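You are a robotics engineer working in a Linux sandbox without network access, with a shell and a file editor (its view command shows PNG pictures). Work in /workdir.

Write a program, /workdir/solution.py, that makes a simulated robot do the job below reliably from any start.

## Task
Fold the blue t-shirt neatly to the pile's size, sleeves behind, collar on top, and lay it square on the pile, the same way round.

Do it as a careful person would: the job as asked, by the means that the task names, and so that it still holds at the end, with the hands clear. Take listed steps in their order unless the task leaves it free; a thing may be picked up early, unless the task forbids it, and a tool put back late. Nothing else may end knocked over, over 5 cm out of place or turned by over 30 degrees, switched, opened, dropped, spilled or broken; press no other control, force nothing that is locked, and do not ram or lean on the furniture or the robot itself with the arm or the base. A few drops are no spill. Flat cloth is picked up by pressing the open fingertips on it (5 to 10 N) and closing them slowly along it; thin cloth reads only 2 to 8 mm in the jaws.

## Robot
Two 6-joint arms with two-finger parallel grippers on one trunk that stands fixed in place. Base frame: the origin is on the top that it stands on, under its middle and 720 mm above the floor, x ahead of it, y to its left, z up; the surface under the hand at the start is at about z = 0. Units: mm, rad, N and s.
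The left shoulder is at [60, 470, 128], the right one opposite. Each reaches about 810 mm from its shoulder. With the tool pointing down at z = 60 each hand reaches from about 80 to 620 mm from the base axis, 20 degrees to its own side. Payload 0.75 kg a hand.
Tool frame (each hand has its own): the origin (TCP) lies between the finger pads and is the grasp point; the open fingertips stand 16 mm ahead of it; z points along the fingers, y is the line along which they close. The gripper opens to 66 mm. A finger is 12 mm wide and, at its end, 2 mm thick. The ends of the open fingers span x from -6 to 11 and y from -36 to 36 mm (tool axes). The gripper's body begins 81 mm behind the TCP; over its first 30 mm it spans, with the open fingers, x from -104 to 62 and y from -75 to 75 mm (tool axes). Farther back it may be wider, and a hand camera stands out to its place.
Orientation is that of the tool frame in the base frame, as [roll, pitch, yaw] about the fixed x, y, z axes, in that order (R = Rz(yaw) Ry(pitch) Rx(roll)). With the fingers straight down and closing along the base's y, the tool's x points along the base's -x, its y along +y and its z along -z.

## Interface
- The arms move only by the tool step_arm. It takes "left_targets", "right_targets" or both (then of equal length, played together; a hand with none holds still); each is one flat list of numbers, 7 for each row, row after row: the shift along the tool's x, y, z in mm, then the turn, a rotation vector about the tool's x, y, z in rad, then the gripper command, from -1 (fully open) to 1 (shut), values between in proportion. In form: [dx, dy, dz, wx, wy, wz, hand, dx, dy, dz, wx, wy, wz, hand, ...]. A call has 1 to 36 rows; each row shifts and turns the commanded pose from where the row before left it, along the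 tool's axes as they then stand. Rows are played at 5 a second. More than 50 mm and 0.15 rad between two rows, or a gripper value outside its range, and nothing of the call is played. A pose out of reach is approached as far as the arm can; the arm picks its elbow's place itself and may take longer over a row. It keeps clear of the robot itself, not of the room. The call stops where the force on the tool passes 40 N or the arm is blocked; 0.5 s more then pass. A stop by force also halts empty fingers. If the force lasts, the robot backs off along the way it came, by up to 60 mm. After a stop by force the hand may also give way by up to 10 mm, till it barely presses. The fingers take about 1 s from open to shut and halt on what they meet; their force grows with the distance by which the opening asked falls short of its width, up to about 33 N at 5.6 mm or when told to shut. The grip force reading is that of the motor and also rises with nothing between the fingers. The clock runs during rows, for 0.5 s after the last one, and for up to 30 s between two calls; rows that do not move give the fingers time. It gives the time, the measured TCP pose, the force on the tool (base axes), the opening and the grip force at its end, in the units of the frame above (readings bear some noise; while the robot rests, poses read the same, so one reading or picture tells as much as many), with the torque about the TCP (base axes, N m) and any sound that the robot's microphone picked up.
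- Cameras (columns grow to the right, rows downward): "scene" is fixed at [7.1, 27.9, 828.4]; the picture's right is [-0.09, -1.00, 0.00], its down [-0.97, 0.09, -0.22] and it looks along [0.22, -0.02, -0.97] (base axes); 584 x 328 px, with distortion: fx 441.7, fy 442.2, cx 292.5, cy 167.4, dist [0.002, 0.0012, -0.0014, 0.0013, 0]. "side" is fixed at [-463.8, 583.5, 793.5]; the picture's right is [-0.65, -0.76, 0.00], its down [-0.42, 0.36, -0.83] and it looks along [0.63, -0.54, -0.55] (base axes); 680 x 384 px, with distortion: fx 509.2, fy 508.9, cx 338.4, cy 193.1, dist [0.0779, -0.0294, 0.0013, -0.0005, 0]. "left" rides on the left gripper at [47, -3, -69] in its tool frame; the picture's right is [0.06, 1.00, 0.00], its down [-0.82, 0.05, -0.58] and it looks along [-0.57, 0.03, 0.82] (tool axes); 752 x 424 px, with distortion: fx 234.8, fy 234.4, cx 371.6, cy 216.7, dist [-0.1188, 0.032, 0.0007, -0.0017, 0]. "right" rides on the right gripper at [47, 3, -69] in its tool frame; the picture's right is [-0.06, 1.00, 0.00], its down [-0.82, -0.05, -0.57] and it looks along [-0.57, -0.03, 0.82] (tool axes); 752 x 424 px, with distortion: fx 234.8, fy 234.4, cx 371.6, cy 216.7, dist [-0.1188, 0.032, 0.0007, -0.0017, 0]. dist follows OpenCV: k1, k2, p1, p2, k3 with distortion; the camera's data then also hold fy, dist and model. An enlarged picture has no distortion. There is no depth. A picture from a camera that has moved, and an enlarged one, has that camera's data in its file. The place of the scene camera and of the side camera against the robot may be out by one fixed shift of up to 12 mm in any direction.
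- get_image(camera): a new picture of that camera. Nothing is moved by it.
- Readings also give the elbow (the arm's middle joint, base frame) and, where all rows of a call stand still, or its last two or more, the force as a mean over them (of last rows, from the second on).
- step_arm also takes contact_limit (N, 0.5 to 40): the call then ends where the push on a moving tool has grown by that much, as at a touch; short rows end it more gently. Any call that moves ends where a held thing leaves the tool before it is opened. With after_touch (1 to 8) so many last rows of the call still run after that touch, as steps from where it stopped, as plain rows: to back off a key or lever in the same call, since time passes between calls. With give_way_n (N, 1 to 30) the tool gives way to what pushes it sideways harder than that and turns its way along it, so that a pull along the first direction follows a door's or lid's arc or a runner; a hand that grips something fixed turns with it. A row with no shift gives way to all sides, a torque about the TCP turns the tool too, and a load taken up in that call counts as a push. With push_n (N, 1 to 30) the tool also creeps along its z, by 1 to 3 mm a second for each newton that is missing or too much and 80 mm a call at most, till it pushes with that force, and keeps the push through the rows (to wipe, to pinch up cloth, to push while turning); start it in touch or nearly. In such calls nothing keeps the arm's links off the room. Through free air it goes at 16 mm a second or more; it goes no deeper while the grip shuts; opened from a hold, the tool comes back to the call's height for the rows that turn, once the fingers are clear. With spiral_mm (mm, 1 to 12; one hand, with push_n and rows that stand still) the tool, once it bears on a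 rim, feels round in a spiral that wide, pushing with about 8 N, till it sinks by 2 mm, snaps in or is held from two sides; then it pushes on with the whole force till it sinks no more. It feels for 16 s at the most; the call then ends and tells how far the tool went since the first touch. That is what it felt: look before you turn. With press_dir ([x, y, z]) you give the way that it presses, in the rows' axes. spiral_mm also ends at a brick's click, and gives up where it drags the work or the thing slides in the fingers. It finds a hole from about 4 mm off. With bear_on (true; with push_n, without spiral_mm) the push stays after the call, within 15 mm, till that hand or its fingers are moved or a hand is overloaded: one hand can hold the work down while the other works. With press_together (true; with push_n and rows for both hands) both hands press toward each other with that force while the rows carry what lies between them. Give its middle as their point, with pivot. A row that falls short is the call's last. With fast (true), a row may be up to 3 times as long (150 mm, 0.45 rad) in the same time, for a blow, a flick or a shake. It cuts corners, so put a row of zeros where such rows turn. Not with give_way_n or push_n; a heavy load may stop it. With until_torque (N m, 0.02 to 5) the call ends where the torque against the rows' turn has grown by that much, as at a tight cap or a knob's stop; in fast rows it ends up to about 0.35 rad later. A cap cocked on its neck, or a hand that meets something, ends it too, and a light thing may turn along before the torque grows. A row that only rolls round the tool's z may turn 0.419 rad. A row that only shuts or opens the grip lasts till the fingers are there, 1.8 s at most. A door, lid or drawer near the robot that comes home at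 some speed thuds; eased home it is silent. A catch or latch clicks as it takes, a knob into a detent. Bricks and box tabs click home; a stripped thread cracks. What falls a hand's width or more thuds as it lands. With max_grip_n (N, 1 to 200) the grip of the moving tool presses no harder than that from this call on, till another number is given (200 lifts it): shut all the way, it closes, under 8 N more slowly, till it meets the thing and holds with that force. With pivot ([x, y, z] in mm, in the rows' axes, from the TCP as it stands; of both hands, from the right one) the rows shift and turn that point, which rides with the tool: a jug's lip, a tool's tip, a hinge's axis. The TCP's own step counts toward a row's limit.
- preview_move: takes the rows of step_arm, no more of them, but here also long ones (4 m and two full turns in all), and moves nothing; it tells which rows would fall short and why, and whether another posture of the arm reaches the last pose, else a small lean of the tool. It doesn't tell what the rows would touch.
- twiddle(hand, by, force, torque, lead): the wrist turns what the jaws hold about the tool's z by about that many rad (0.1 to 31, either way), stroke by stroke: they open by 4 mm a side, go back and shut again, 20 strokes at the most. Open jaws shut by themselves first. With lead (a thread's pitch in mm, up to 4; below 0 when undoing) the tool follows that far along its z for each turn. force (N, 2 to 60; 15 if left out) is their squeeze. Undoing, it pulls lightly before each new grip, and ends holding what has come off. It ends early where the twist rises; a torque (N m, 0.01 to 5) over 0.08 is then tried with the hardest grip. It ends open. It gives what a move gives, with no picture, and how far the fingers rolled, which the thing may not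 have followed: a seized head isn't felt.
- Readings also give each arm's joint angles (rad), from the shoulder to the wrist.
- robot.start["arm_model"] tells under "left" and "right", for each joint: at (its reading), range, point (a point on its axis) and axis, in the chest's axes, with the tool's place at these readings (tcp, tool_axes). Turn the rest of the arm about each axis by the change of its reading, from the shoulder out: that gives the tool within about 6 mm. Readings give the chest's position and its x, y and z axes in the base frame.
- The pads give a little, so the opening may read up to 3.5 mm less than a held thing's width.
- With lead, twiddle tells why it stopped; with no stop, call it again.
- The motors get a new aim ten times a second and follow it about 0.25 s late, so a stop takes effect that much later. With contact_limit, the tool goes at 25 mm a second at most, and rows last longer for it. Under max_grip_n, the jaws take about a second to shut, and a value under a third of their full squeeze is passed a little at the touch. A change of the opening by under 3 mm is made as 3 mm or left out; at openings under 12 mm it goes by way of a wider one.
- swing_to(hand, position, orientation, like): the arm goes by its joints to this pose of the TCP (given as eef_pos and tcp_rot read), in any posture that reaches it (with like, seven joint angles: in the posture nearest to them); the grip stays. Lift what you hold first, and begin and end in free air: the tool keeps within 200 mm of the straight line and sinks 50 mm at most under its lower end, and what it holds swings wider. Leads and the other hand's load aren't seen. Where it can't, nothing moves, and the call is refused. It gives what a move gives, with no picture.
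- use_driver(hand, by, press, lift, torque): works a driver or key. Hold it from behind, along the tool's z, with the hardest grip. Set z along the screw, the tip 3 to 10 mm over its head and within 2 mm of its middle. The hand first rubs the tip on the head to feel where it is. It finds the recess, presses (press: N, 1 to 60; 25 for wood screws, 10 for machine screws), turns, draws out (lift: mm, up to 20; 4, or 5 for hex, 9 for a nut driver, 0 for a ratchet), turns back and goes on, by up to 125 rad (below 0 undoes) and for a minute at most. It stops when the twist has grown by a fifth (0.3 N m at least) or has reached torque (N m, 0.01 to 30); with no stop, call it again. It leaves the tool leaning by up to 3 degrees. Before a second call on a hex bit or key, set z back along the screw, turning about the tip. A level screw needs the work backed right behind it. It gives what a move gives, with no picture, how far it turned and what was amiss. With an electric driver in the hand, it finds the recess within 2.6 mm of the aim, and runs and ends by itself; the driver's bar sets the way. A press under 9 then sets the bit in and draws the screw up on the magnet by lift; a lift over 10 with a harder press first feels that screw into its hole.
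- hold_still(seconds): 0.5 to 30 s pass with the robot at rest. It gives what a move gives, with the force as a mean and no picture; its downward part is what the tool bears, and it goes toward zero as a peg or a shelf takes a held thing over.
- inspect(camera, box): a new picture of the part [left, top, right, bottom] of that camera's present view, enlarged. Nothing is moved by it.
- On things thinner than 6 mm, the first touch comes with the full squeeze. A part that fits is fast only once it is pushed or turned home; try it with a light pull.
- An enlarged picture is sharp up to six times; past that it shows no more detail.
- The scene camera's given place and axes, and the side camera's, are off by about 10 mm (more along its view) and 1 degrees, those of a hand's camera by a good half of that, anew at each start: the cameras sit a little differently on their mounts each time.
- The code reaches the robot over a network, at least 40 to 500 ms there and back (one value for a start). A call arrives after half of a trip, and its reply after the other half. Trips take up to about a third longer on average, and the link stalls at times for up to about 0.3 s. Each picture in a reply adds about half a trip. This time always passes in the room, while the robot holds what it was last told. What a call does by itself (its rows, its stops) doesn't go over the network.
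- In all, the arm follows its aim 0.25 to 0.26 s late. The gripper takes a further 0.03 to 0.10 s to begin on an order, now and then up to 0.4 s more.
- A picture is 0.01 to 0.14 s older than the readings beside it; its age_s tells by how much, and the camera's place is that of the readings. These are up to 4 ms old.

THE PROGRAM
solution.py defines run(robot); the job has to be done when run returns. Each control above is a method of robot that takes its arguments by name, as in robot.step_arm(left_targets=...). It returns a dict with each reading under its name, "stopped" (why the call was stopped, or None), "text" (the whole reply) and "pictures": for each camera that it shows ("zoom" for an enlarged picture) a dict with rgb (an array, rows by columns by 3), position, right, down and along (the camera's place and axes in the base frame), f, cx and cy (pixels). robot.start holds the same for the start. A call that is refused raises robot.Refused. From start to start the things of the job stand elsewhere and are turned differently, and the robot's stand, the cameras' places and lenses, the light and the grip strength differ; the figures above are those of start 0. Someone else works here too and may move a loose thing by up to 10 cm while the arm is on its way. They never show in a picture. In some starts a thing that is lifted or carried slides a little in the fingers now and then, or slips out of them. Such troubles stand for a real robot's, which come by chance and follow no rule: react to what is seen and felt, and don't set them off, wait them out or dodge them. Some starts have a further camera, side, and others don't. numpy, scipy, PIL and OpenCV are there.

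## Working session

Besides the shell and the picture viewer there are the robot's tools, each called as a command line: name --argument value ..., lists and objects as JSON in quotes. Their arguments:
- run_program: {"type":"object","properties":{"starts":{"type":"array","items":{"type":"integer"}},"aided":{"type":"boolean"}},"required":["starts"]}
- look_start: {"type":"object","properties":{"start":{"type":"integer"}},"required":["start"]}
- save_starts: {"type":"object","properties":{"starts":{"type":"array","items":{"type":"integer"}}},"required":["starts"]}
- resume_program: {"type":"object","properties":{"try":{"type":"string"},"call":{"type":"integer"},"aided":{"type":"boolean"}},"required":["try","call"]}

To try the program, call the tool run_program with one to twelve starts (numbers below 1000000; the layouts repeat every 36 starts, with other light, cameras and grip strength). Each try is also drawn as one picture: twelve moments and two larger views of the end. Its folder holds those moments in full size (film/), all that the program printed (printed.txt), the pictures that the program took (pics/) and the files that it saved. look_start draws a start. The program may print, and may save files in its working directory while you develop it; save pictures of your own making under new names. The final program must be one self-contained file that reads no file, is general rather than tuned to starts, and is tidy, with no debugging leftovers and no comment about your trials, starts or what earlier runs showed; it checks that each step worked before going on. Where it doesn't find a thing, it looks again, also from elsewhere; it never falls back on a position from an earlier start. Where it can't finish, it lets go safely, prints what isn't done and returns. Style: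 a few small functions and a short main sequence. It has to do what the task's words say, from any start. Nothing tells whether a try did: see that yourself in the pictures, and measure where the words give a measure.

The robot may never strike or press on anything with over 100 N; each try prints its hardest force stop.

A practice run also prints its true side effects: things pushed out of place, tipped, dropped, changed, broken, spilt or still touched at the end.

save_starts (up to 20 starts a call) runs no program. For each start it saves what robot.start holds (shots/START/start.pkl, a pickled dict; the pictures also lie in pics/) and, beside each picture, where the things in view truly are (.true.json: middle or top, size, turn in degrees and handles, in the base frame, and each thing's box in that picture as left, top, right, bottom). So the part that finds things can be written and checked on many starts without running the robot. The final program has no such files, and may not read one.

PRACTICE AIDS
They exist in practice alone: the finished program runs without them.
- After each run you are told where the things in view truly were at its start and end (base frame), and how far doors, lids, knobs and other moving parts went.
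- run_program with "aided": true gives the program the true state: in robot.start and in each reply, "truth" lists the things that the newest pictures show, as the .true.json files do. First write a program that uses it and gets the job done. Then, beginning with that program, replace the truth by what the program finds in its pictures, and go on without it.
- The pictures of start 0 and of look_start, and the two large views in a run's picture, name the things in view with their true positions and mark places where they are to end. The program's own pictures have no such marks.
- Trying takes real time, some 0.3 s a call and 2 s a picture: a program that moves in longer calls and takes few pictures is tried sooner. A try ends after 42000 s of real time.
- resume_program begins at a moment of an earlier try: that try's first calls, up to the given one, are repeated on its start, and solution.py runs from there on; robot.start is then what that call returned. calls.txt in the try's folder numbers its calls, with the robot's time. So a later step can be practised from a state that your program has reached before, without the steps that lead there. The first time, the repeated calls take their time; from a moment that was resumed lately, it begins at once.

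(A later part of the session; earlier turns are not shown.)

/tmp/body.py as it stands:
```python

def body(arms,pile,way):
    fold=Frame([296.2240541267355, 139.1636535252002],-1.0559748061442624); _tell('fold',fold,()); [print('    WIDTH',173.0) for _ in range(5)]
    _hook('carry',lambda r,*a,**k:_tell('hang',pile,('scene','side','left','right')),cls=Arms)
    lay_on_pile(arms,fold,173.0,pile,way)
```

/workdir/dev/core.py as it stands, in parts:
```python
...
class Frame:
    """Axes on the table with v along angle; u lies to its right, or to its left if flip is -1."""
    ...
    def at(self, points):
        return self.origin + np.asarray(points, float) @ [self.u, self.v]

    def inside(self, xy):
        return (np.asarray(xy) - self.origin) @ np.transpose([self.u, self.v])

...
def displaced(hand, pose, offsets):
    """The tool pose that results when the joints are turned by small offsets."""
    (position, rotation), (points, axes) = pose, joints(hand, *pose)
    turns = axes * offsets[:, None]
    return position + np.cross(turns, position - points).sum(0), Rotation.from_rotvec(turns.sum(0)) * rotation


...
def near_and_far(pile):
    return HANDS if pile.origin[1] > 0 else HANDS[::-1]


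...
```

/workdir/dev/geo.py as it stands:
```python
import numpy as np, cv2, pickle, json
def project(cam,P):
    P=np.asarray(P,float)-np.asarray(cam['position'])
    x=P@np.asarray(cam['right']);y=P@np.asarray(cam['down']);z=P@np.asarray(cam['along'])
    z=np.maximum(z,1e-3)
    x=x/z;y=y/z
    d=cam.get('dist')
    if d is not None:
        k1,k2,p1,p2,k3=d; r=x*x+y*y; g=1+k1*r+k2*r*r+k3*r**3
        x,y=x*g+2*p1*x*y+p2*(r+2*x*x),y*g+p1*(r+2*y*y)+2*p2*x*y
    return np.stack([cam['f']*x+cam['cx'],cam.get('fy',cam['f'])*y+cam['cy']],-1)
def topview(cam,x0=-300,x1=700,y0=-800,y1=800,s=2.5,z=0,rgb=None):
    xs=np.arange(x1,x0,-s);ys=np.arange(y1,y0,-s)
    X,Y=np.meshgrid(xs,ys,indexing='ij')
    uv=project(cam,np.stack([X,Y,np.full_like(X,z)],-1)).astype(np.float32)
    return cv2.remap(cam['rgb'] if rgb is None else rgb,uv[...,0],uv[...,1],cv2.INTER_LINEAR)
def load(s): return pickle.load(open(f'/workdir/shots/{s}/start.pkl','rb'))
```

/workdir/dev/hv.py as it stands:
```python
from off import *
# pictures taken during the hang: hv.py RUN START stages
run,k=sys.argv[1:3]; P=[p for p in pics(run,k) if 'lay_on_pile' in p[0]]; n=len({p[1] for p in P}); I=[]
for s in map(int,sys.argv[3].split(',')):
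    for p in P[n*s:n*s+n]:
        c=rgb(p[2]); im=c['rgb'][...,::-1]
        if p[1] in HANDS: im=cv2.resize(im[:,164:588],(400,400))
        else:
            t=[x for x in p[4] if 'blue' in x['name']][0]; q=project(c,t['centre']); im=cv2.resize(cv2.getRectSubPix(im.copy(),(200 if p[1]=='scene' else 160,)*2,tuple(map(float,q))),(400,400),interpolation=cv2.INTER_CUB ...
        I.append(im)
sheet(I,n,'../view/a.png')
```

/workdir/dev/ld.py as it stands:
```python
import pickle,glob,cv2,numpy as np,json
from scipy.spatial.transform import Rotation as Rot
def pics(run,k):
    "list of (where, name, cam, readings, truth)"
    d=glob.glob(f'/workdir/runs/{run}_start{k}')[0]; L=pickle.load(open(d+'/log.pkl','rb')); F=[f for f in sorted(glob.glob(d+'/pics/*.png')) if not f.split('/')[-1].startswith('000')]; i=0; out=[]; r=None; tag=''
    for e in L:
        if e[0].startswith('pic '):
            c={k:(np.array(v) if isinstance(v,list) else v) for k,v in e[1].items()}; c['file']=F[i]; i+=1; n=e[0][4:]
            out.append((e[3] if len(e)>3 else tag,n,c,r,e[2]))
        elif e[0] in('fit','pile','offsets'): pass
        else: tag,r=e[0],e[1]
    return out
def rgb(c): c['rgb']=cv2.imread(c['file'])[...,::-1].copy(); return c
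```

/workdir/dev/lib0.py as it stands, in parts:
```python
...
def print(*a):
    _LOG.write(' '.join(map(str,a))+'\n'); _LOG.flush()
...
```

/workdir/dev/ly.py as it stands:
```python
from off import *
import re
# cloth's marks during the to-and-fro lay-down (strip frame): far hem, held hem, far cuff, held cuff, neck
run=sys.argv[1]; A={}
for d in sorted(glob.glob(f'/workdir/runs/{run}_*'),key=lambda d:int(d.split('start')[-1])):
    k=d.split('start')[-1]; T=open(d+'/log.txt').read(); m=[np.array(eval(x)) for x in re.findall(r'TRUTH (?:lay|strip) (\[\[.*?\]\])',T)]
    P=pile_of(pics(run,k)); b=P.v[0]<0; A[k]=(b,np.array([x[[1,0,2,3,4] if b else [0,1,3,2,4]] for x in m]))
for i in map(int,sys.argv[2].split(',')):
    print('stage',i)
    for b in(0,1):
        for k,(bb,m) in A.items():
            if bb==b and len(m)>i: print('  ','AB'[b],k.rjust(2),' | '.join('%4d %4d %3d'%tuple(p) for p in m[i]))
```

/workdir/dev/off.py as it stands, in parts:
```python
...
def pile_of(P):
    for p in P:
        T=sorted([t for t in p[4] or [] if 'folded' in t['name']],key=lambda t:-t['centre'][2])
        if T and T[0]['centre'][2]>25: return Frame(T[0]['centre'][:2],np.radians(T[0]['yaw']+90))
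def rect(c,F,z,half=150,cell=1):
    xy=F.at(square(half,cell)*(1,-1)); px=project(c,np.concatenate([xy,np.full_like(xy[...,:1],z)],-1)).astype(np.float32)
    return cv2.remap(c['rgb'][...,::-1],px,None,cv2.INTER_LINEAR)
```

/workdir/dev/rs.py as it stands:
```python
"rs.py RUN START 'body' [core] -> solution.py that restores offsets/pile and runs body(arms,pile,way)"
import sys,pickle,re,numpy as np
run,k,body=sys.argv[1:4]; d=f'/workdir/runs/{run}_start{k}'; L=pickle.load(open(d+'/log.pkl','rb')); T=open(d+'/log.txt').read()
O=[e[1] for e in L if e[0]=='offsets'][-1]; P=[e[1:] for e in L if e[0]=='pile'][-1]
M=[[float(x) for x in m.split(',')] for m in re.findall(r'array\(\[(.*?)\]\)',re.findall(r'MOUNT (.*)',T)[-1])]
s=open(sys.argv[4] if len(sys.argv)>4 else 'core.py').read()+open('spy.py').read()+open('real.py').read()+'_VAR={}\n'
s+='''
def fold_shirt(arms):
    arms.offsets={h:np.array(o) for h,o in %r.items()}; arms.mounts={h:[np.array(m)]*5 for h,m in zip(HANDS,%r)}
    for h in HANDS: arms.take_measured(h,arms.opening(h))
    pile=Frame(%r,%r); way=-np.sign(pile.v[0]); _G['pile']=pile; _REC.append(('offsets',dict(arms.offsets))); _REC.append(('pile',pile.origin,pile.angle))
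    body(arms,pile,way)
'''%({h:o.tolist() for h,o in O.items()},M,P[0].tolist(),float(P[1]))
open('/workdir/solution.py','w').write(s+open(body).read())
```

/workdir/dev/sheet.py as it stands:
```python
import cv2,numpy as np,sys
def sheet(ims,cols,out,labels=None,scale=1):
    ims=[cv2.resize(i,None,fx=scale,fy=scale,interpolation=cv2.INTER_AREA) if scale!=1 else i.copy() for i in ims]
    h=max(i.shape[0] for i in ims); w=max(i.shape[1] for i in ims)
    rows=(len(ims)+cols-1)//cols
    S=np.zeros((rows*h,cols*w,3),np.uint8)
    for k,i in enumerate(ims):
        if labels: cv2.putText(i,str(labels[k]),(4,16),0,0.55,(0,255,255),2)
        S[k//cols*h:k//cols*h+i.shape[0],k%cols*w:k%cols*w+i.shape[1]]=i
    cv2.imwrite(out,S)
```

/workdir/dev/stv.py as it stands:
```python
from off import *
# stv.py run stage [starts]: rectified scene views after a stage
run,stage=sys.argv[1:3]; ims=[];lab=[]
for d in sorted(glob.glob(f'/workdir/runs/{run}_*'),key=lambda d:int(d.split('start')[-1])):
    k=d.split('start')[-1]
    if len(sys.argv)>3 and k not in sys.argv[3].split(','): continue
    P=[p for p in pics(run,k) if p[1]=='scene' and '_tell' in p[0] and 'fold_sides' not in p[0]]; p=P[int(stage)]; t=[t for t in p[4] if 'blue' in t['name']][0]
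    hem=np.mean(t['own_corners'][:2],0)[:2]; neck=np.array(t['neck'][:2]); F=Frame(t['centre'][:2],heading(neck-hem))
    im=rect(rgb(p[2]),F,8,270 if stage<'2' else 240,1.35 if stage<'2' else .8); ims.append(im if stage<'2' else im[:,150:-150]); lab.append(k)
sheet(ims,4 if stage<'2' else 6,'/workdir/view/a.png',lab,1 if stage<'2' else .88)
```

View /workdir/view/a.png

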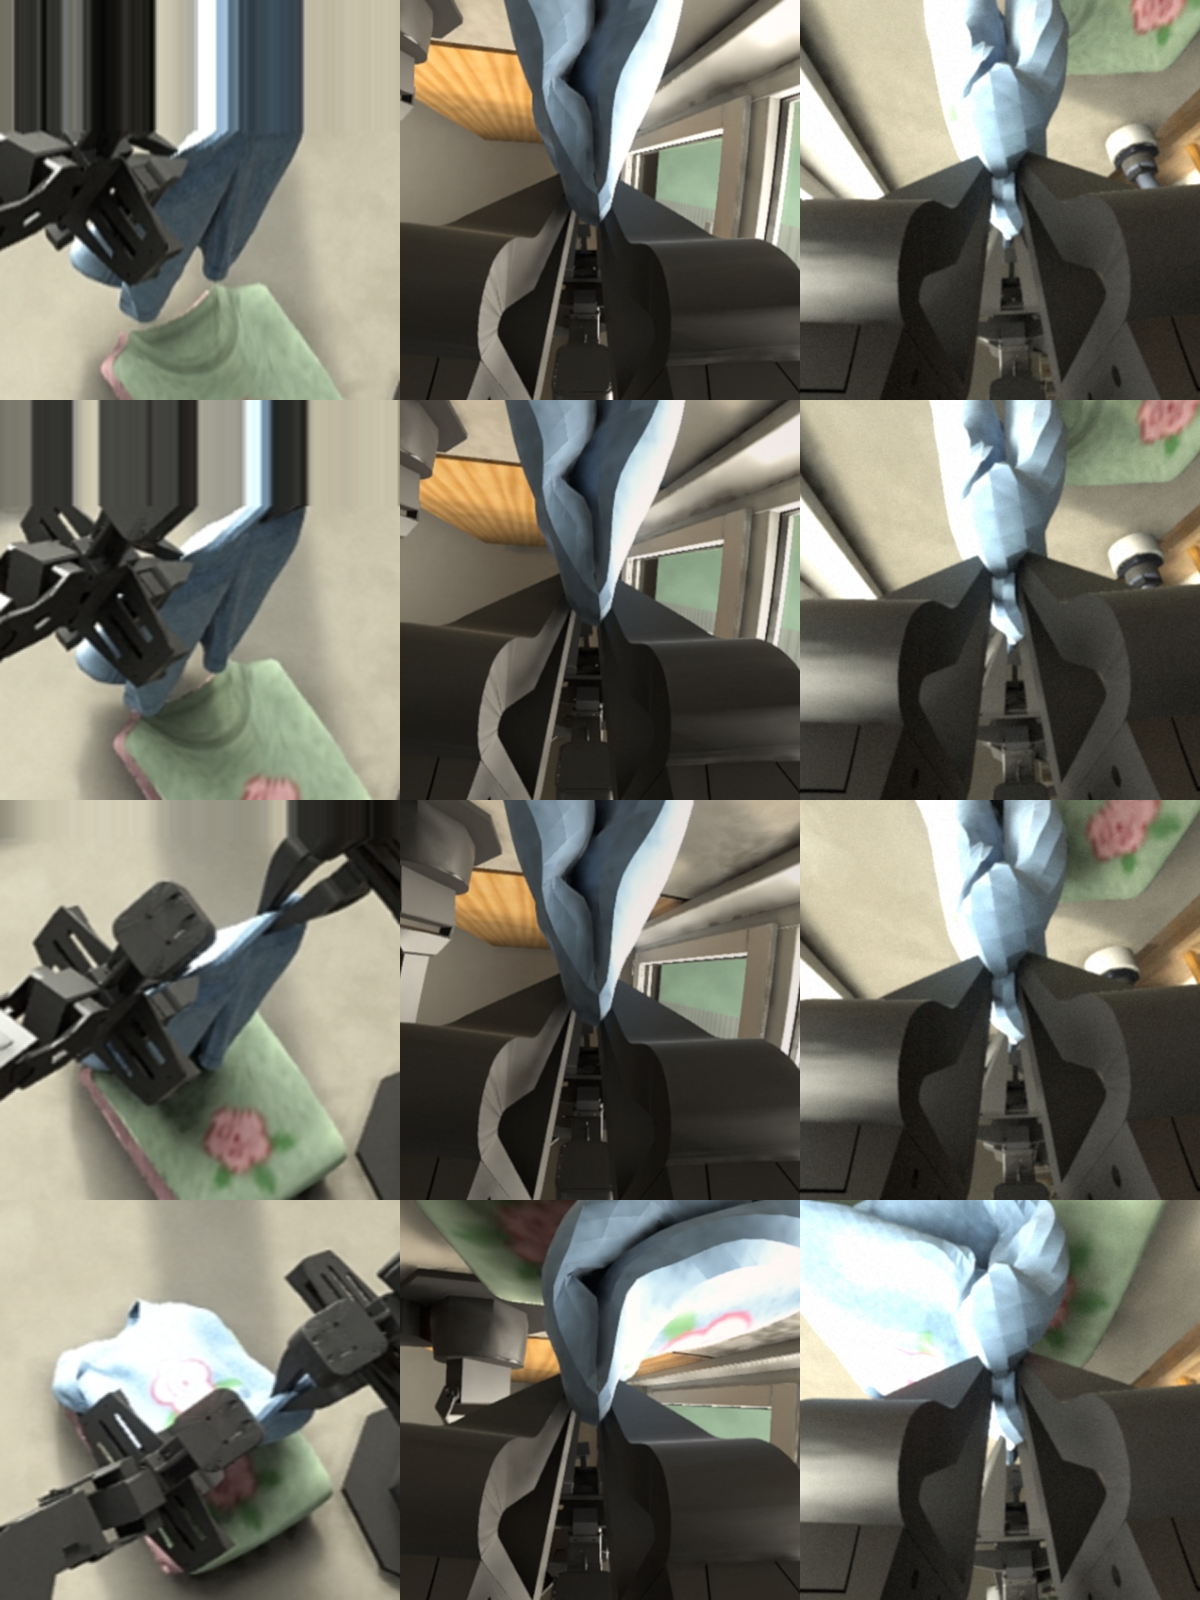

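```bash
cd /workdir/dev; python3 - <<'E'
from off import *
import re
R=pickle.load(open('/tmp/tb.pkl','rb')); X=[]
for r in R:
    d=f"/workdir/runs/{r['run']}_start{r['k']}"; T=open(d+'/log.txt').read(); L=pickle.load(open(d+'/log.pkl','rb'))
    c=np.array(eval(re.findall(r'TRUTH fold .* corners (.*)',T)[0])); lo=np.sort(c[c[:,1]<0][:,0]); hi=np.sort(c[c[:,1]>0][:,0])
    # scene-camera edges at the fold line, pinned to the true neck and hem corners is not possible; use corners
    P=Frame(*[e[1:] for e in L if e[0]=='pile'][-1]); TP=pile_of(pics(r['run'],r['k'])[::-1]); hs=near_and_far(P)[::-1]; O=[e[1] for e in L if e[0]=='offsets'][-1]
    m=[e for e in L if e[0].endswith('lay_on_pile')][-1][1]
    t=np.array([(lambda p,Q:p+Q.apply((0,0,12)))(*displaced(h,(np.array(m[h+'_eef_pos']),Rotation.from_euler('xyz',m[h+'_tcp_rot'])),O[h])) for h in hs])
    shift=P.inside(t[:,:2])[:,0].mean()-(r['uF']+r['uN'])/2; perr=TP.inside(P.at((0,-100)))[0]
    x=(r['A'],lo.mean(),hi.mean(),lo[1]-lo[0],r['mid'],shift,perr,(r['foldN']-r['foldF'])/2,r['dneck'],r['ws'],r['span']); X.append(x)
    print(r['run'],r['k'],'A%d hem mid %4d top mid %4d hem w %d mid w %d | shift %3d pile err %3d fold end mid %3d dneck %3d ws %d span %d'%x)
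X=np.array(X,float); y=X[:,7]-X[:,5]
for A in(0,1): print(A,X[X[:,0]==A].mean(0),X[X[:,0]==A].std(0))
print(np.corrcoef([y,X[:,1],X[:,2],X[:,6],X[:,8]])[0].round(2).tolist(),y.std())
E
python3 kc.py core.py | awk '{print $1,$2,$(NF-4),$(NF-3),$NF}' | tr '\n' ';'
```

```text
034 111 A1 hem mid    5 top mid    5 hem w 178 mid w 180 | shift  -1 pile err  -3 fold end mid   0 dneck  16 ws 191 span 82
034 123 A1 hem mid   21 top mid   22 hem w 174 mid w 175 | shift  -1 pile err  -5 fold end mid  -6 dneck   7 ws 181 span 77
034 127 A1 hem mid   -4 top mid   -5 hem w 176 mid w 183 | shift  -1 pile err   6 fold end mid  -6 dneck   7 ws 206 span 85
034 129 A1 hem mid    3 top mid   11 hem w 192 mid w 192 | shift  -1 pile err  -3 fold end mid  -2 dneck  -2 ws 199 span 98
034 132 A1 hem mid    2 top mid    4 hem w 185 mid w 171 | shift   0 pile err   1 fold end mid  -4 dneck   9 ws 194 span 76
034 137 A0 hem mid    1 top mid   -8 hem w 182 mid w 179 | shift -15 pile err   0 fold end mid -17 dneck -22 ws 193 span 82
034 140 A0 hem mid   -5 top mid  -11 hem w 194 mid w 166 | shift   0 pile err   1 fold end mid  10 dneck  -9 ws 215 span 76
034 141 A0 hem mid  -14 top mid  -19 hem w 189 mid w 162 | shift   0 pile err  -4 fold end mid  -9 dneck  14 ws 192 span 73
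034 149 A0 hem mid  -10 top mid  -20 hem w 182 mid w 170 | shift  -1 pile err  -3 fold end mid -15 dneck  -4 ws 204 span 78
034 154 A0 hem mid    1 top mid  -23 hem w 168 mid w 162 | shift   0 pile err   2 fold end mid   5 dneck   1 ws 202 span 74
034 178 A1 hem mid    3 top mid    5 hem w 189 mid w 179 | shift   1 pile err   6 fold end mid   2 dneck  13 ws 195 span 80
034 216 A1 hem mid    1 top mid    6 hem w 177 mid w 190 | shift   0 pile err  -4 fold end mid -10 dneck  10 ws 203 span 97
035 126 A0 hem mid  -28 top mid  -35 hem w 166 mid w 172 | shift   0 pile err   6 fold end mid -12 dneck  -7 ws 188 span 79
035 134 A0 hem mid  -14 top mid  -14 hem w 179 mid w 167 | shift   1 pile err   0 fold end mid  -2 dneck  13 ws 198 span 75
035 147 A1 hem mid    5 top mid    4 hem w 185 mid w 185 | shift   0 pile err  -1 fold end mid  -1 dneck  22 ws 201 span 90
035 153 A0 hem mid   -7 top mid  -23 hem w 177 mid w 176 | shift   0 pile err   3 fold end mid   2 dneck   3 ws 186 span 81
035 159 A1 hem mid   12 top mid    0 hem w 176 mid w 186 | shift   0 pile err  -1 fold end mid   0 dneck  16 ws 206 span 92
035 168 A1 hem mid    0 top mid    6 hem w 182 mid w 174 | shift   0 pile err   2 fold end mid  -3 dneck  -8 ws 192 span 77
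035 173 A0 hem mid    3 top mid   -2 hem w 184 mid w 182 | shift -12 pile err  -3 fold end mid -19 dneck -10 ws 194 span 85
035 176 A0 hem mid  -15 top mid  -12 hem w 180 mid w 178 | shift   0 pile err   0 fold end mid  -3 dneck   9 ws 209 span 83
035 177 A0 hem mid  -19 top mid  -14 hem w 186 mid w 174 | shift   0 pile err  -1 fold end mid   3 dneck  -7 ws 202 span 77
035 185 A0 hem mid  -11 top mid  -20 hem w 184 mid w 171 | shift   0 pile err   0 fold end mid  -9 dneck  -8 ws 203 span 77
035 214 A1 hem mid    1 top mid    3 hem w 183 mid w 178 | shift   1 pile err   1 fold end mid   1 dneck   9 ws 203 span 78
035 252 A1 hem mid    6 top mid    7 hem w 191 mid w 177 | shift   0 pile err  -5 fold end mid  -6 dneck  14 ws 199 span 84
036 221 A0 hem mid  -20 top mid  -28 hem w 160 mid w 168 | shift   0 pile err   0 fold end mid  -6 dneck  10 ws 201 span 77
036 222 A1 hem mid   12 top mid   16 hem w 177 mid w 173 | shift   0 pile err   4 fold end mid   3 dneck -35 ws 165 span 70
036 223 A1 hem mid   13 top mid    3 hem w 180 mid w 167 | shift   0 pile err   2 fold end mid   8 dneck  -1 ws 183 span 74
036 224 A1 hem mid   10 top mid    9 hem w 167 mid w 169 | shift   0 pile err   0 fold end mid  -6 dneck  13 ws 0 span 77
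036 227 A0 hem mid   -9 top mid   -6 hem w 182 mid w 193 | shift   1 pile err   4 fold end mid  -2 dneck  -6 ws 203 span 102
036 230 A1 hem mid    5 top mid    6 hem w 193 mid w 181 | shift  -1 pile err   3 fold end mid   1 dneck  -8 ws 201 span 82
036 236 A0 hem mid   16 top mid  -21 hem w 185 mid w 169 | shift   0 pile err   0 fold end mid   2 dneck -13 ws 189 span 76
036 238 A1 hem mid   12 top mid    5 hem w 169 mid w 178 | shift   0 pile err   2 fold end mid   5 dneck   0 ws 206 span 80
036 243 A0 hem mid  -22 top mid  -18 hem w 173 mid w 185 | shift   2 pile err  -8 fold end mid -18 dneck   4 ws 221 span 101
036 246 A0 hem mid    0 top mid    5 hem w 169 mid w 198 | shift   0 pile err   8 fold end mid   4 dneck  24 ws 228 span 102
036 249 A0 hem mid  -15 top mid  -13 hem w 174 mid w 173 | shift   0 pile err  -3 fold end mid   0 dneck  20 ws 203 span 76
036 251 A1 hem mid    2 top mid    3 hem w 182 mid w 181 | shift   0 pile err   4 fold end mid   1 dneck -11 ws 200 span 85
0 [  0.   -9.4 -15.9 178.6 174.7  -1.5   0.1  -4.8   0.7 201.7  82.4] [ 0.  10.5  9.2  8.5  9.6  4.5  4.   8.7 12.  10.9  9.3]
1 [  1.    6.3   6.3 180.9 178.8  -0.3   0.5  -1.3   3.9 184.7  82.9] [ 0.   5.9  5.8  7.3  6.6  1.   3.9  4.5 13.1 46.   7.5]
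[1.0, 0.47, 0.27, 0.45, -0.14] 6.233441020641901
0 A 1.05 1.12 0;1 A 1.05 1.11 0;2 A 1.05 1.12 0;3 A 1.08 1.40 2;4 B 0.97 1.10 0;5 B 0.97 1.14 0;6 A 1.05 1.12 0;7 A 1.05 1.13 0;8 A 1.05 1.10 0;9 B 0.94 1.10 0;10 B 1.03 1.12 0;11 B 1.05 1.10 0;12 A 1.07 1.29 0;13 A 1.01 1.10 0;14 A 1.02 1.11 0;15 A 1.08 1.17 0;16 A 1.06 1.36 4;17 A 1.05 1.10 0;18 B 1.05 1.09 0;19 A 1.06 1.41 16;20 B 1.04 1.10 0;21 A 1.03 1.39 39;22 A 0.99 1.12 0;23 A 1.03 1.12 0;24 A 1.02 1.12 0;25 A 1.05 1.10 0;26 B 0.96 1.11 0;27 B 1.05 1.10 0;28 B 1.08 1.38 0;29 B 1.05 1.10 0;30 B 1.08 1.35 0;31 B 0.99 1.10 0;32 B 0.99 1.11 0;33 B 0.78 1.09 0;34 A 0.91 1.10 0;35 A 1.05 1.10 0;
```

```bash
cd /workdir/dev; python3 - <<'E'
import pickle,numpy as np,itertools
R=[r for r in pickle.load(open('/tmp/tb.pkl','rb')) if r['k']!='224']
for r in R:
    r['over']=(r['mid']-r['span'])/2; s=1 if r['A'] else -1
    r['hemgap']=r['hemN']-r['hemF']; r['cuffgap']=r['cuffN']-r['cuffF']; r['thick']=r['wF']+r['wN']; r['firstcuff']=(r['cuffN'] if r['A'] else -r['cuffF'])-s*r['neck']; r['heldcuff']=(-r['cuffF'] if r['A'] else r['cuffN'])+s*r['neck']
K=['A','span','mid','top','over','hemgap','cuffgap','thick','wN','wF','stretch','zF','zN','firstcuff','heldcuff','uF','uN']
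for t in('ws','open'):
    y=np.array([r[t] for r in R],float); print(t,y.mean(),y.std()); print({k:round(float(np.corrcoef([r[k] for r in R],y)[0,1]),2) for k in K})
    out=[]
    for n in(1,2,3):
        o=[]
        for c in itertools.combinations(K,n):
            X=np.array([[1]+[r[k] for k in c] for r in R],float); b=np.linalg.lstsq(X,y,rcond=None)[0]; H=X@np.linalg.pinv(X); o.append((np.std((y-X@b)/(1-np.diag(H))).round(2),c,b[1:].round(2)))
        for x in sorted(o,key=lambda x:x[0])[:3]: print('  ',*x)
E
cat > /tmp/x.py <<'E'
_take=take_strip
def take_strip(arms,fold,width,near,far): return _take(arms,fold,178+(45-42)/.6,near,far)
E
python3 rs2.py 036 222 /tmp/x.py
```

```text
ws 198.74285714285713 11.151791290173602
{'A': -0.27, 'span': 0.57, 'mid': 0.39, 'top': 0.32, 'over': -0.4, 'hemgap': 0.21, 'cuffgap': -0.43, 'thick': -0.26, 'wN': -0.28, 'wF': -0.18, 'stretch': -0.13, 'zF': -0.32, 'zN': -0.25, 'firstcuff': -0.28, 'heldcuff': -0.21, 'uF': -0.58, 'uN': 0.52}
   9.69 ('uF',) [-1.45]
   9.9 ('span',) [0.75]
   10.37 ('uN',) [1.31]
   9.32 ('zN', 'uF') [-1.58 -1.6 ]
   9.33 ('zF', 'uF') [-2.01 -1.41]
   9.42 ('A', 'uF') [-5.79 -1.44]
   8.99 ('zF', 'zN', 'uF') [-1.85 -1.5  -1.55]
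   9.04 ('A', 'zN', 'uF') [-5.33 -1.51 -1.57]
   9.08 ('A', 'span', 'zN') [-6.35  0.84 -1.51]
open 30.0 1.6733200530681511
{'A': -0.1, 'span': 0.62, 'mid': 0.5, 'top': 0.46, 'over': -0.27, 'hemgap': 0.37, 'cuffgap': -0.48, 'thick': -0.25, 'wN': -0.24, 'wF': -0.19, 'stretch': -0.34, 'zF': -0.29, 'zN': -0.26, 'firstcuff': -0.27, 'heldcuff': -0.25, 'uF': -0.64, 'uN': 0.55}
   1.35 ('uF',) [-0.24]
   1.39 ('span',) [0.12]
   1.48 ('uN',) [0.21]
   1.21 ('zN', 'uF') [-0.25 -0.26]
   1.26 ('span', 'zN') [ 0.13 -0.25]
   1.31 ('hemgap', 'uF') [ 0.03 -0.22]
   1.16 ('zF', 'zN', 'uF') [-0.25 -0.24 -0.26]
   1.2 ('thick', 'zN', 'uF') [-0.27 -0.25 -0.26]
   1.21 ('wN', 'zN', 'uF') [-0.51 -0.25 -0.26]
resume 036_start222 call 116 width 173.0
```

resume_program --try "036_start222" --call 116 --aided true

```text
start 222: the program ran to its end; ended at 226 s after 44 calls; force stops 0; side effects: none; picture: runs/038_start222/film.png
truly, at the start (base frame, mm): blue t-shirt middle [249.0, 71.0, 25.0], its own corners (two of the hem, then the upper outer ends) [[211.0, 84.0, 2.0], [254.0, 37.0, 38.0], [274.0, -36.0, 18.0], [194.0, 174.0, 1.0]], the middle of its top edge [371.0, 23.0, 5.0], 23% lying open; folded t-shirt middle [192.0, -247.0, 31.0], turned -81.0 degrees; folded t-shirt middle [203.0, -236.0, 10.0], turned -84.0 degrees
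truly, at the end (base frame, mm): blue t-shirt middle [180.0, -241.0, 60.0], its own corners (two of the hem, then the upper outer ends) [[238.0, -192.0, 46.0], [242.0, -277.0, 57.0], [238.0, -202.0, 56.0], [233.0, -250.0, 43.0]], the middle of its top edge [302.0, -203.0, 42.0], 28% lying open; folded t-shirt middle [192.0, -247.0, 31.0], turned -81.0 degrees; folded t-shirt middle [203.0, -236.0, 10.0], turned -84.0 degrees
```

```bash
cd /workdir/dev; ls ../runs | tail -3; grep "TRUTH\|HOLDS\|total" ../runs/038_*/log.txt | cut -c1-200; python3 pk.py 037 038; cat cmp.py; python3 cmp.py 036:222 037:222 038:222
```

```text
036_start251
037_start222
038_start222
  TRUTH fold [[-24, -194, 2], [45, -189, 2], [-29, 157, 20], [68, 126, 1], [2, 224, 2]] top 41.0 corners [[101, -183], [99, 211], [-67, 213], [-77, -191]]
HOLDS {'left': (np.float64(-43.38062257093472), 0.89), 'right': (np.float64(44.61472430022927), 0.31)}
  TRUTH hang [[-45, 108, 84], [18, 143, 108], [-40, 135, 117], [10, 123, 98], [-16, 143, 54]] top 293.0 corners [[-73, 92], [73, 138], [53, 204], [-68, 198]]
  TRUTH hang [[-37, 116, 72], [22, 151, 104], [-31, 140, 108], [16, 134, 90], [2, 153, 47]] top 288.0 corners [[-63, 92], [57, 127], [61, 205], [-64, 200]]
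  TRUTH hang [[-51, 104, 57], [13, 139, 82], [-44, 128, 91], [3, 117, 70], [-21, 138, 28]] top 266.0 corners [[-76, 86], [70, 135], [45, 199], [-73, 194]]
  TRUTH hang [[-44, 67, 46], [17, 81, 53], [-43, 76, 62], [5, 58, 43], [-14, 117, 11]] top 238.0 corners [[-84, 44], [36, 36], [48, 147], [-77, 140]]
  TRUTH hang [[-44, 67, 46], [28, 76, 51], [-44, 72, 49], [3, 56, 43], [-17, 117, 2]] top 145.0 corners [[-90, -35], [77, -25], [52, 140], [-92, 131]]
  TRUTH hang [[-49, 58, 46], [32, 49, 58], [-42, 57, 54], [5, 46, 43], [-28, 117, 27]] top 99.0 corners [[-87, -89], [81, -82], [65, 122], [-104, 99]]
  TRUTH hang [[-49, 48, 46], [34, 36, 58], [-38, 46, 57], [8, 34, 43], [-28, 109, 42]] top 95.0 corners [[-85, -103], [82, -99], [68, 107], [-104, 84]]
  TRUTH end [[-47, 54, 46], [37, 45, 57], [-37, 52, 56], [9, 40, 43], [-26, 116, 42]] top 93.0 corners [[-81, -107], [87, -95], [71, 114], [-103, 89]]
  TRUTH end [[-47, 54, 46], [37, 45, 57], [-37, 52, 56], [9, 40, 43], [-26, 116, 42]] top 93.0 corners [[-81, -107], [87, -95], [71, 114], [-103, 89]]
total wall 682
037 222 A strip [173, 173, 173] widths [158 165 172 175 177 178] extent [97 85] 182 ends [113 110] 223
038 222 A strip [173, 173, 173] widths [161 168 175 183 181 176] extent [99 89] 188 ends [120 108] 228
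from off import *
# cmp.py RUN_startK ...: top and slanted end views side by side
ims=[];lab=[];sl=[]
for a in sys.argv[1:]:
    run,k=a.split(':'); d=f'/workdir/runs/{run}_start{k}'
    P=pics(run,k); L=pickle.load(open(d+'/log.pkl','rb')); S=Still(); O=[e[1] for e in L if e[0]=='offsets']
    if O: S.offsets=O[-1]
    Q=[p for p in P if '_finish' in p[0] and p[1] in HANDS]
    for p in P[2:16]:
        if p[1]==Q[0][1]: S.view(p,blue,0)
    F=pile_of(P[::-1]) or Frame(*[e[1:] for e in L if e[0]=='pile'][-1]); V=S.view(Q[0],blue,55); im=rect(V.camera,F,55,160,.8)
    cv2.rectangle(im,(200-118,200-143),(200+118,200+143),(0,0,255),1); ims.append(im); lab.append(a)
sheet(ims,min(4,len(ims)),'/workdir/view/a.png',lab,1)
```

View /workdir/view/a.png

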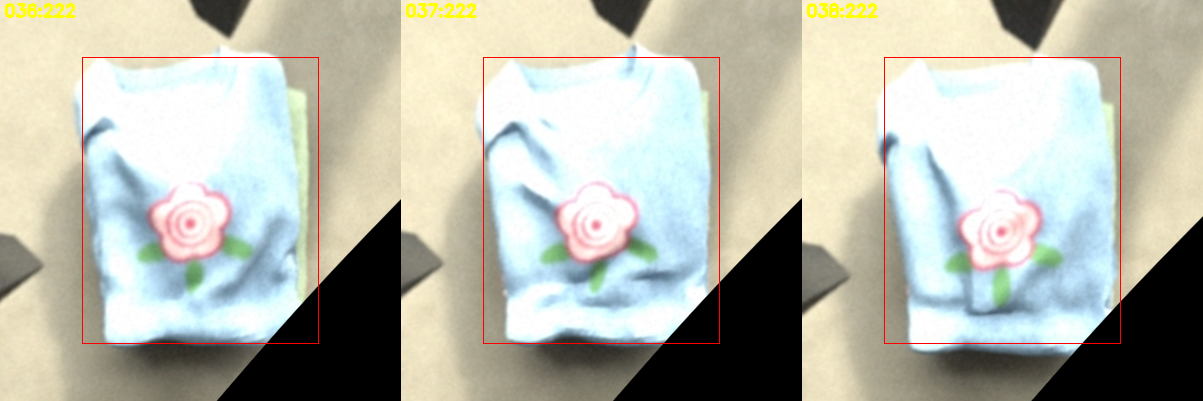

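```bash
cd /workdir/dev; python3 sl.py 036; python3 sh.py 036; python3 stv.py 036 2
```

```text
036 221 B err -10 -20 | R  71 14 L  55 13 | top  -59  87 hem  -80  80 corners -59  14 used 247 | cuffs  66 -26 neck  -9 | w 174 168 172 top 26
036 222 A err   3  -6 | R  89 18 L  71 13 | top  -66 100 hem  -81  96 corners -29  40 used 285 | cuffs  65 -32 neck   3 | w 181 173 183 top 41
036 223 A err  13  -8 | R 104 16 L  70 13 | top  -64 109 hem  -85  96 corners -15  51 used 296 | cuffs  47 -71 neck  29 | w 184 167 178 top 26
036 224 A err  -7  -7 | R  79 17 L  70 15 | top  -80  96 hem  -83  84 corners -23  46 used 265 | cuffs  69 -47 neck   0 | w 180 169 172 top 23
036 227 B err  17  -2 | R 104 18 L  74 14 | top  -58 109 hem  -85  97 corners -46  39 used 279 | cuffs  40 -45 neck  24 | w 193 193 192 top 30
036 230 A err  10   9 | R  99 17 L  89 16 | top  -69 111 hem  -84 109 corners -18  83 used 285 | cuffs  53 -56 neck  19 | w 185 181 195 top 24
036 236 B err   2 -20 | R  88 14 L  55 15 | top  -34 103 hem -126  56 corners -88   4 used 272 | cuffs  39 -63 neck  17 | w 184 169 189 top 26
036 238 A err  11   4 | R  98 17 L  83 14 | top  -72 109 hem  -69 100 corners -15  70 used 253 | cuffs  82  -4 neck   7 | w 188 178 176 top 31
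036 243 B err   5  -2 | R  90 14 L  75 16 | top  -70 106 hem  -72 102 corners -14  60 used 274 | cuffs  54 -36 neck  13 | w 189 185 188 top 25
036 246 B err   9  20 | R  97 17 L  96 15 | top  -68  95 hem  -65 105 corners   2  72 used 270 | cuffs  53 -28 neck  15 | w 188 198 190 top 25
036 249 B err  -8 -14 | R  77 14 L  64 14 | top  -85  93 hem  -88  87 corners -40  29 used 281 | cuffs  50 -63 neck   4 | w 181 173 183 top 27
036 251 A err  11  -6 | R  99 19 L  72 15 | top  -59 107 hem  -93  89 corners -23  55 used 286 | cuffs  54 -41 neck  21 | w 188 181 180 top 22
A [  0.    6.8  -2.3  95.4  17.6  76.3  14.8 -68.3 105.3 -82.5  95.7 -20.5  57.5 278.3  61.7 -41.8  13.2 184.3 174.8 180.7  27.8] 
 sd [ 0.   6.9  6.4  8.3  1.   7.2  0.8  6.6  5.4  7.1  7.9  5.  14.7 14.6 11.7 20.8 10.5  3.1  5.6  7.2  6.6]
B [  1.    2.5  -6.3  88.2  15.7  70.3  15.1 -62.3  98.8 -86.   87.8 -40.8  36.3 270.5  50.3 -43.5  10.7 184.8 181.  185.7  26.5] 
 sd [ 0.   9.4 13.9 11.   1.5 14.2  1.1 15.5  7.8 19.5 16.6 29.3 23.9 11.2  9.1 15.1 10.6  6.1 11.7  6.7  1.7]
036 221 L 5 A neck in fit  17   1 tip  94  43 dist  88 score 93 w 36 | err -10 width 174 neck in plan  -9 in strip  -4 | at 255 -178 101
036 222 L 6 B neck in fit   9   5 tip  88  40 dist  87 score 89 w 40 | err   3 width 181 neck in plan   3 in strip   2 | at 287 -1 78
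036 223 L 7 B neck in fit   6  13 tip  91  41 dist  89 score 85 w 34 | err  13 width 184 neck in plan  29 in strip   8 | at 284 -6 72
036 224 L 8 B neck in fit   1   9 tip  87  42 dist  91 score 92 w 37 | err  -7 width 180 neck in plan   0 in strip   1 | at 287 -1 78
036 227 L11 A neck in fit  -3   1 tip  96  42 dist 107 score 79 w 37 | err  17 width 193 neck in plan  24 in strip  -4 | at 278 -177 107
036 230 L14 B neck in fit   3   9 tip  91  42 dist  93 score 93 w 34 | err  10 width 185 neck in plan  19 in strip   4 | at 302 0 78
036 236 L20 A neck in fit   5   4 tip  95  42 dist  97 score 92 w 34 | err   2 width 184 neck in plan  17 in strip  -3 | at 257 -184 104
036 238 L22 B neck in fit   3  13 tip  88  41 dist  89 score 87 w 39 | err  11 width 188 neck in plan   7 in strip  -6 | at 282 -5 75
036 243 L27 A neck in fit  11   1 tip  96  41 dist  93 score 84 w 32 | err   5 width 189 neck in plan  13 in strip -13 | at 273 -181 107
036 246 L30 A neck in fit   0   4 tip  96  41 dist 102 score 91 w 35 | err   9 width 188 neck in plan  15 in strip   4 | at 275 -198 110
036 249 L33 A neck in fit   9   2 tip  97  42 dist  97 score 94 w 37 | err  -8 width 181 neck in plan   4 in strip -13 | at 277 -189 104
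036 251 L35 B neck in fit   5   7 tip  93  42 dist  94 score 92 w 34 | err  11 width 188 neck in plan  21 in strip   1 | at 285 -3 75
B [  0.    5.    9.7  90.1  41.8  91.   90.2  36.3   6.8 184.3  13.2   1.7 288.6  -3.1  76.6] 
 sd [ 0.   2.4  2.9  2.1  0.6  2.7  2.7  2.5  6.9  3.1 10.5  4.2  6.7  2.3  2.1]
A [   1.     6.9    2.6   96.2   42.4   97.9   89.5   35.2    2.5  184.8   10.7   -5.5  269.7 -185.   105.8] 
 sd [ 0.   6.9  1.3  0.9  0.8  6.3  5.8  1.8  9.4  6.1 10.6  6.   9.6  7.1  2.7]
```

View /workdir/view/a.png

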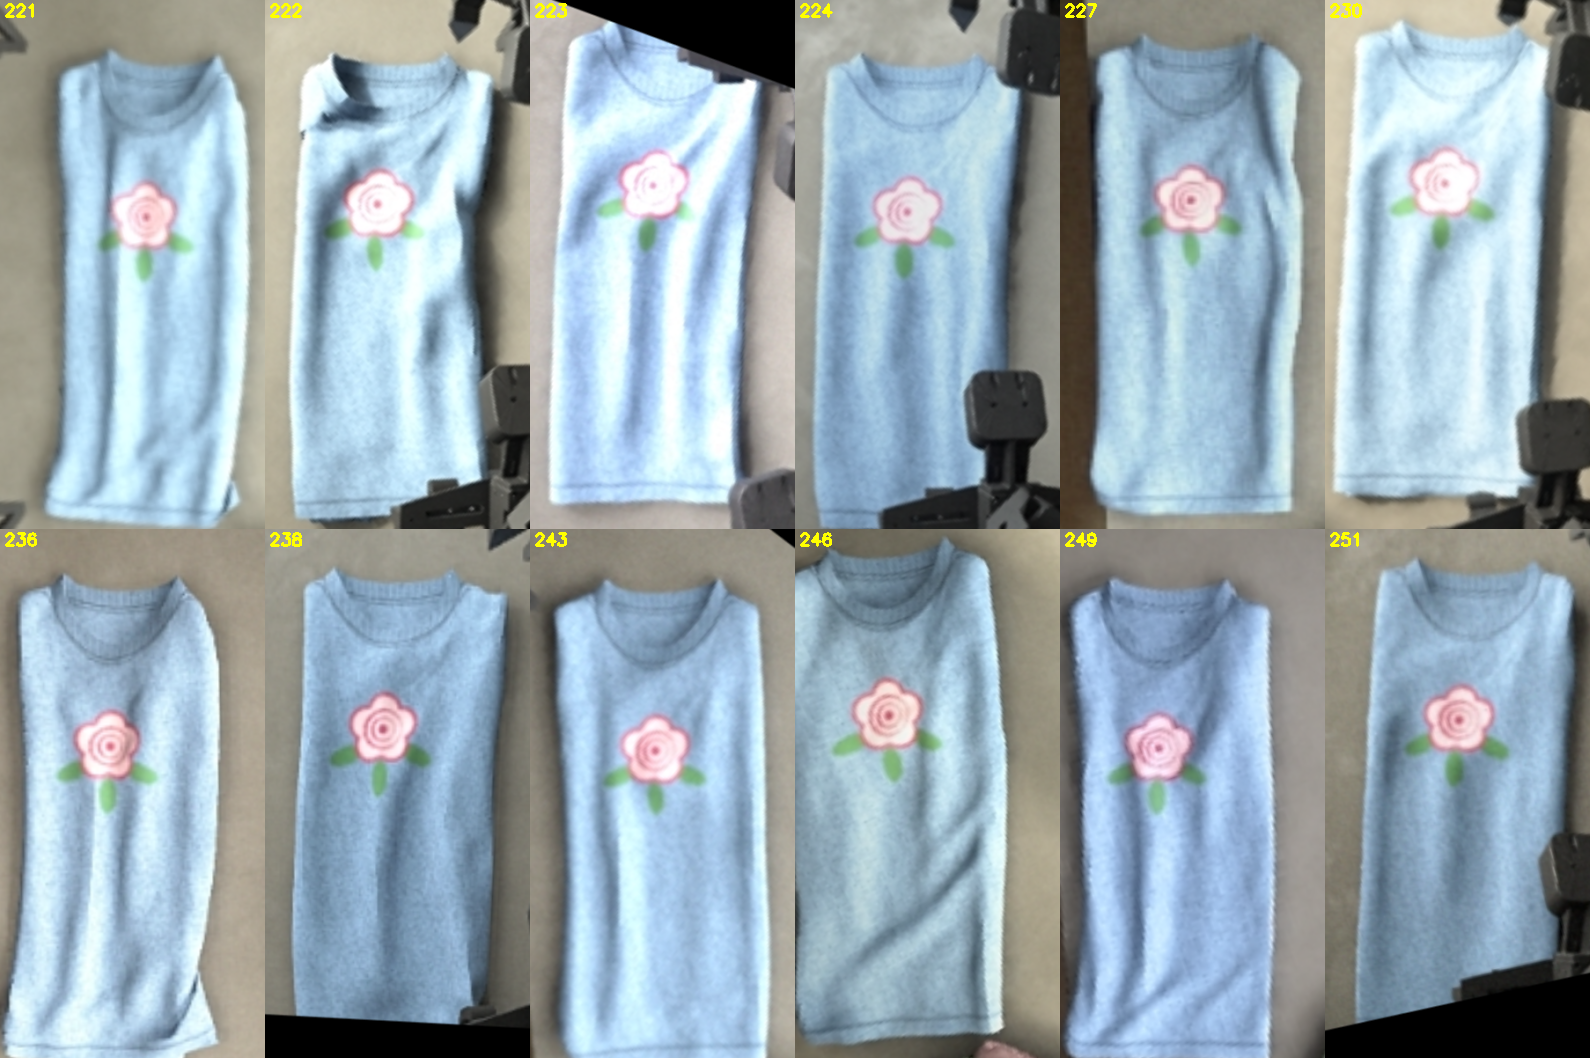

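```bash
cd /workdir/dev; python3 ly.py 036 0,1,2; python3 ly.py 035 0,1,2; cat > lv.py <<'E'
from off import *
import re
# lv.py RUN:START ...: scene pictures of the to-and-fro lay-down, stages 0..3
I=[];lab=[]
for a in sys.argv[1:]:
    run,k=a.split(':'); P=[p for p in pics(run,k) if 'fold_sides' in p[0] and p[1]=='scene']; T=open(f'/workdir/runs/{run}_start{k}/log.txt').read()
    o=np.array(re.findall(r'STRIP at \[(.*?)\]',T)[0].split(),float); B=pile_of(pics(run,k)[::-1]).v[0]<0; F=Frame(o,1.47 if B else 2.1,1 if B else -1); G=Frame(F.at((40,215)),F.angle,F.flip)
    for p in P[:4]: I.append(rect(rgb(p[2]),G,3,300,1.5)[::-1].copy()); lab.append(a)
sheet(I,4,'../view/a.png',lab)
E
python3 lv.py 036:236 036:246 036:227 036:222
```

```text
stage 0
   A 222   99  437 115 |  138  433 305 |   96  110  21 |  164   89 203 |  138   15 256
   A 223  175  425 115 |  148  434 300 |  124  102  27 |  158   91 201 |  122    8 270
   A 224  166  433 118 |  147  437 301 |  130  116  27 |  160   90 214 |  135   12 263
   A 230  111  431 106 |  154  427 311 |  116  103  22 |  144   98 205 |  135   12 268
   A 238  160  440 116 |  154  432 317 |  125  126  17 |  153   93 216 |  128   17 254
   A 251  152  434 114 |  148  437 316 |  120  109  27 |  152   95 216 |  129   10 267
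   B 221  127  429 131 |  168  412 304 |  107  118  33 |  166   90 236 |  129    9 271
   B 227  129  416 113 |  151  415 299 |   79   95  32 |  146   69 214 |  119   -2 273
   B 236   93  422 127 |  142  398 292 |   75  103  41 |  159   81 214 |  132    5 278
   B 243  133  424 114 |  165  422 308 |   92  107  31 |  154   89 230 |  126    3 269
   B 246  142  402 100 |  171  391 300 |  124   80  24 |  141   67 226 |  135   -4 273
   B 249  144  431 130 |  159  415 297 |  110  105  36 |  160   83 212 |  130    6 280
stage 1
   A 222   24  434  45 |   38  434 237 |   61  112   1 |   57   86 146 |   22   15 202
   A 223   30  429  50 |   43  434 240 |   74  102   1 |   50   91 141 |   14   12 213
   A 224   15  427  46 |   40  433 236 |   80  117   6 |   39   84 151 |   16   11 206
   A 230   14  427  39 |   49  426 245 |   75  106   1 |   50   96 148 |   26   11 211
   A 238   25  436  45 |   49  433 247 |   91  117   7 |   47   89 157 |   21   16 198
   A 251   21  430  44 |   43  437 248 |   76  109   1 |   52   92 157 |   24    7 210
   B 221   16  427  69 |   43  418 224 |   62  116   1 |   59   88 175 |   25    7 211
   B 227   29  417  50 |   43  419 225 |   71   91   2 |   38   69 154 |   28   -1 213
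   B 236  -13  415  64 |   31  411 222 |   53  102   1 |   66   81 155 |   30    5 217
   B 243   37  426  55 |   42  425 234 |   67  108   2 |   49   89 172 |   28    4 211
   B 246   14  408  38 |   54  406 232 |   68   81   2 |   51   68 164 |   29   -2 211
   B 249   27  431  70 |   42  422 225 |   53  107   1 |   60   78 149 |   22    6 216
stage 2
   A 222  -44  432   2 |  -90  433 123 |   60  112   1 |  -75   82  31 | -118   18  89
   A 223  -22  429   2 |  -89  435 125 |   67  102   5 |  -78   89  29 | -119   10 101
   A 224  -34  424   2 |  -90  433 121 |   64  111   7 |  -81   80  47 | -113    9 103
   A 230  -20  429   2 |  -80  426 130 |   68  104   5 |  -87   93  34 | -109   11  98
   A 238  -21  437   2 |  -81  434 134 |   82  118   8 |  -84   88  44 | -106   18  91
   A 251  -23  431   2 |  -86  434 137 |   73  103   2 |  -83   88  41 | -111    8  99
   B 221  -74  428   2 |  -88  421 115 |   55  117   2 |  -74   90  61 | -106    7  98
   B 227  -46  419   2 |  -88  422 114 |   63   94   3 |  -86   70  43 | -101    1 103
   B 236  -97  414   2 | -100  411 111 |   47  103   4 |  -68   78  43 | -101    2 107
   B 243  -31  426   2 |  -84  425 122 |   63  107   4 |  -81   87  58 | -102    5 100
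   B 246   -6  410   2 |  -78  409 121 |   63   83   4 |  -77   73  53 | -105   -3  98
   B 249  -48  430   2 |  -88  423 112 |   51  107   3 |  -72   80  35 |  -93    7 104
stage 0
   A 147  132  426 105 |  155  426 317 |   98   95  22 |  142   88 213 |  125    4 264
   A 159  159  427 107 |  151  424 311 |   97  102  27 |  158   85 219 |  128    7 266
   A 168  108  429 113 |  140  433 302 |   88  101  30 |  160   89 208 |  131    8 267
   A 214  111  431 113 |  143  431 302 |   96  106  22 |  156   89 205 |  123    7 260
   A 252  117  432 112 |  146  431 302 |  108  103  26 |  147   85 212 |  122    7 264
   B 126  139  426 124 |  163  404 298 |  125  112  35 |  162   78 224 |  140    6 274
   B 134  143  424 122 |  157  422 301 |  103  107  36 |  170   80 214 |  120    7 279
   B 153  145  415 119 |  162  419 298 |  124  101  22 |  172   79 227 |  129    1 266
   B 173  148  423 117 |  134  397 321 |  112  100  28 |  165   79 222 |  112    9 274
   B 176  153  413 118 |  166  408 299 |  133   90  27 |  180   74 229 |  127    3 278
   B 177  167  414 118 |  161  419 294 |  131   89  37 |  163   71 203 |  119    5 288
   B 185  138  430 126 |  160  419 302 |   97  128  30 |  162   86 234 |  126   11 261
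stage 1
   A 147   61  422  46 |   52  425 255 |   79   98   1 |   40   87 156 |   10    5 208
   A 159   42  425  44 |   46  426 247 |   68  105   1 |   51   84 160 |   21    7 211
   A 168   41  423  43 |   38  432 233 |   67  104   1 |   41   86 148 |   17    7 211
   A 214   34  425  47 |   41  432 236 |   67  104   1 |   46   87 150 |   18    6 208
   A 252   42  426  48 |   40  429 236 |   76  106   1 |   39   82 155 |   14    6 211
   B 126   27  429  66 |   47  412 229 |   54  106   1 |   52   78 164 |   37    6 215
   B 134   18  419  53 |   42  426 222 |   57  100   1 |   71   76 153 |   20    5 218
   B 153   29  417  51 |   41  426 232 |   70   98   3 |   61   81 166 |   21    3 207
   B 173   24  417  41 |   23  405 241 |   51   85   1 |   53   72 161 |    3    8 218
   B 176   33  415  47 |   47  416 223 |   72   95   1 |   79   74 167 |   23    3 217
   B 177   44  419  56 |   47  425 224 |   49   92   1 |   53   71 140 |   14    6 226
   B 185   11  421  51 |   41  420 215 |   50  108   1 |   57   80 178 |   24    5 205
stage 2
   A 147  -14  422   2 |  -81  423 140 |   75   97   5 |  -89   84  39 | -116    3  95
   A 159   -9  425   4 |  -88  426 132 |   66  100   2 |  -85   83  46 | -119   10 101
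   A 168  -26  430   2 |  -92  433 119 |   64  101   3 |  -84   86  31 | -119   10  95
   A 214  -32  426   2 |  -90  434 119 |   60  101   2 |  -89   87  30 | -124    9  90
   A 252  -35  429   2 |  -90  429 123 |   69  104   2 |  -85   82  43 | -116    6  99
   B 126  -65  426   2 |  -83  414 110 |   51  106   2 |  -78   74  50 |  -97    4 103
   B 134  -52  425   2 |  -86  423 123 |   52  105   4 |  -59   77  40 |  -97    2 105
   B 153  -58  418   2 |  -89  425 126 |   64  102   5 |  -78   80  49 | -104   -1  92
   B 173  -39  422   2 | -107  406 137 |   46   89   3 |  -79   74  47 | -125    8 104
   B 176  -45  421   2 |  -87  420 118 |   61  104   3 |  -55   80  53 |  -99    2 104
   B 177  -27  420   2 |  -82  426 112 |   43   94   5 |  -77   74  27 | -113    5 112
   B 185  -66  429   2 |  -87  422 114 |   49  108   2 |  -77   84  65 | -104    5  93
```

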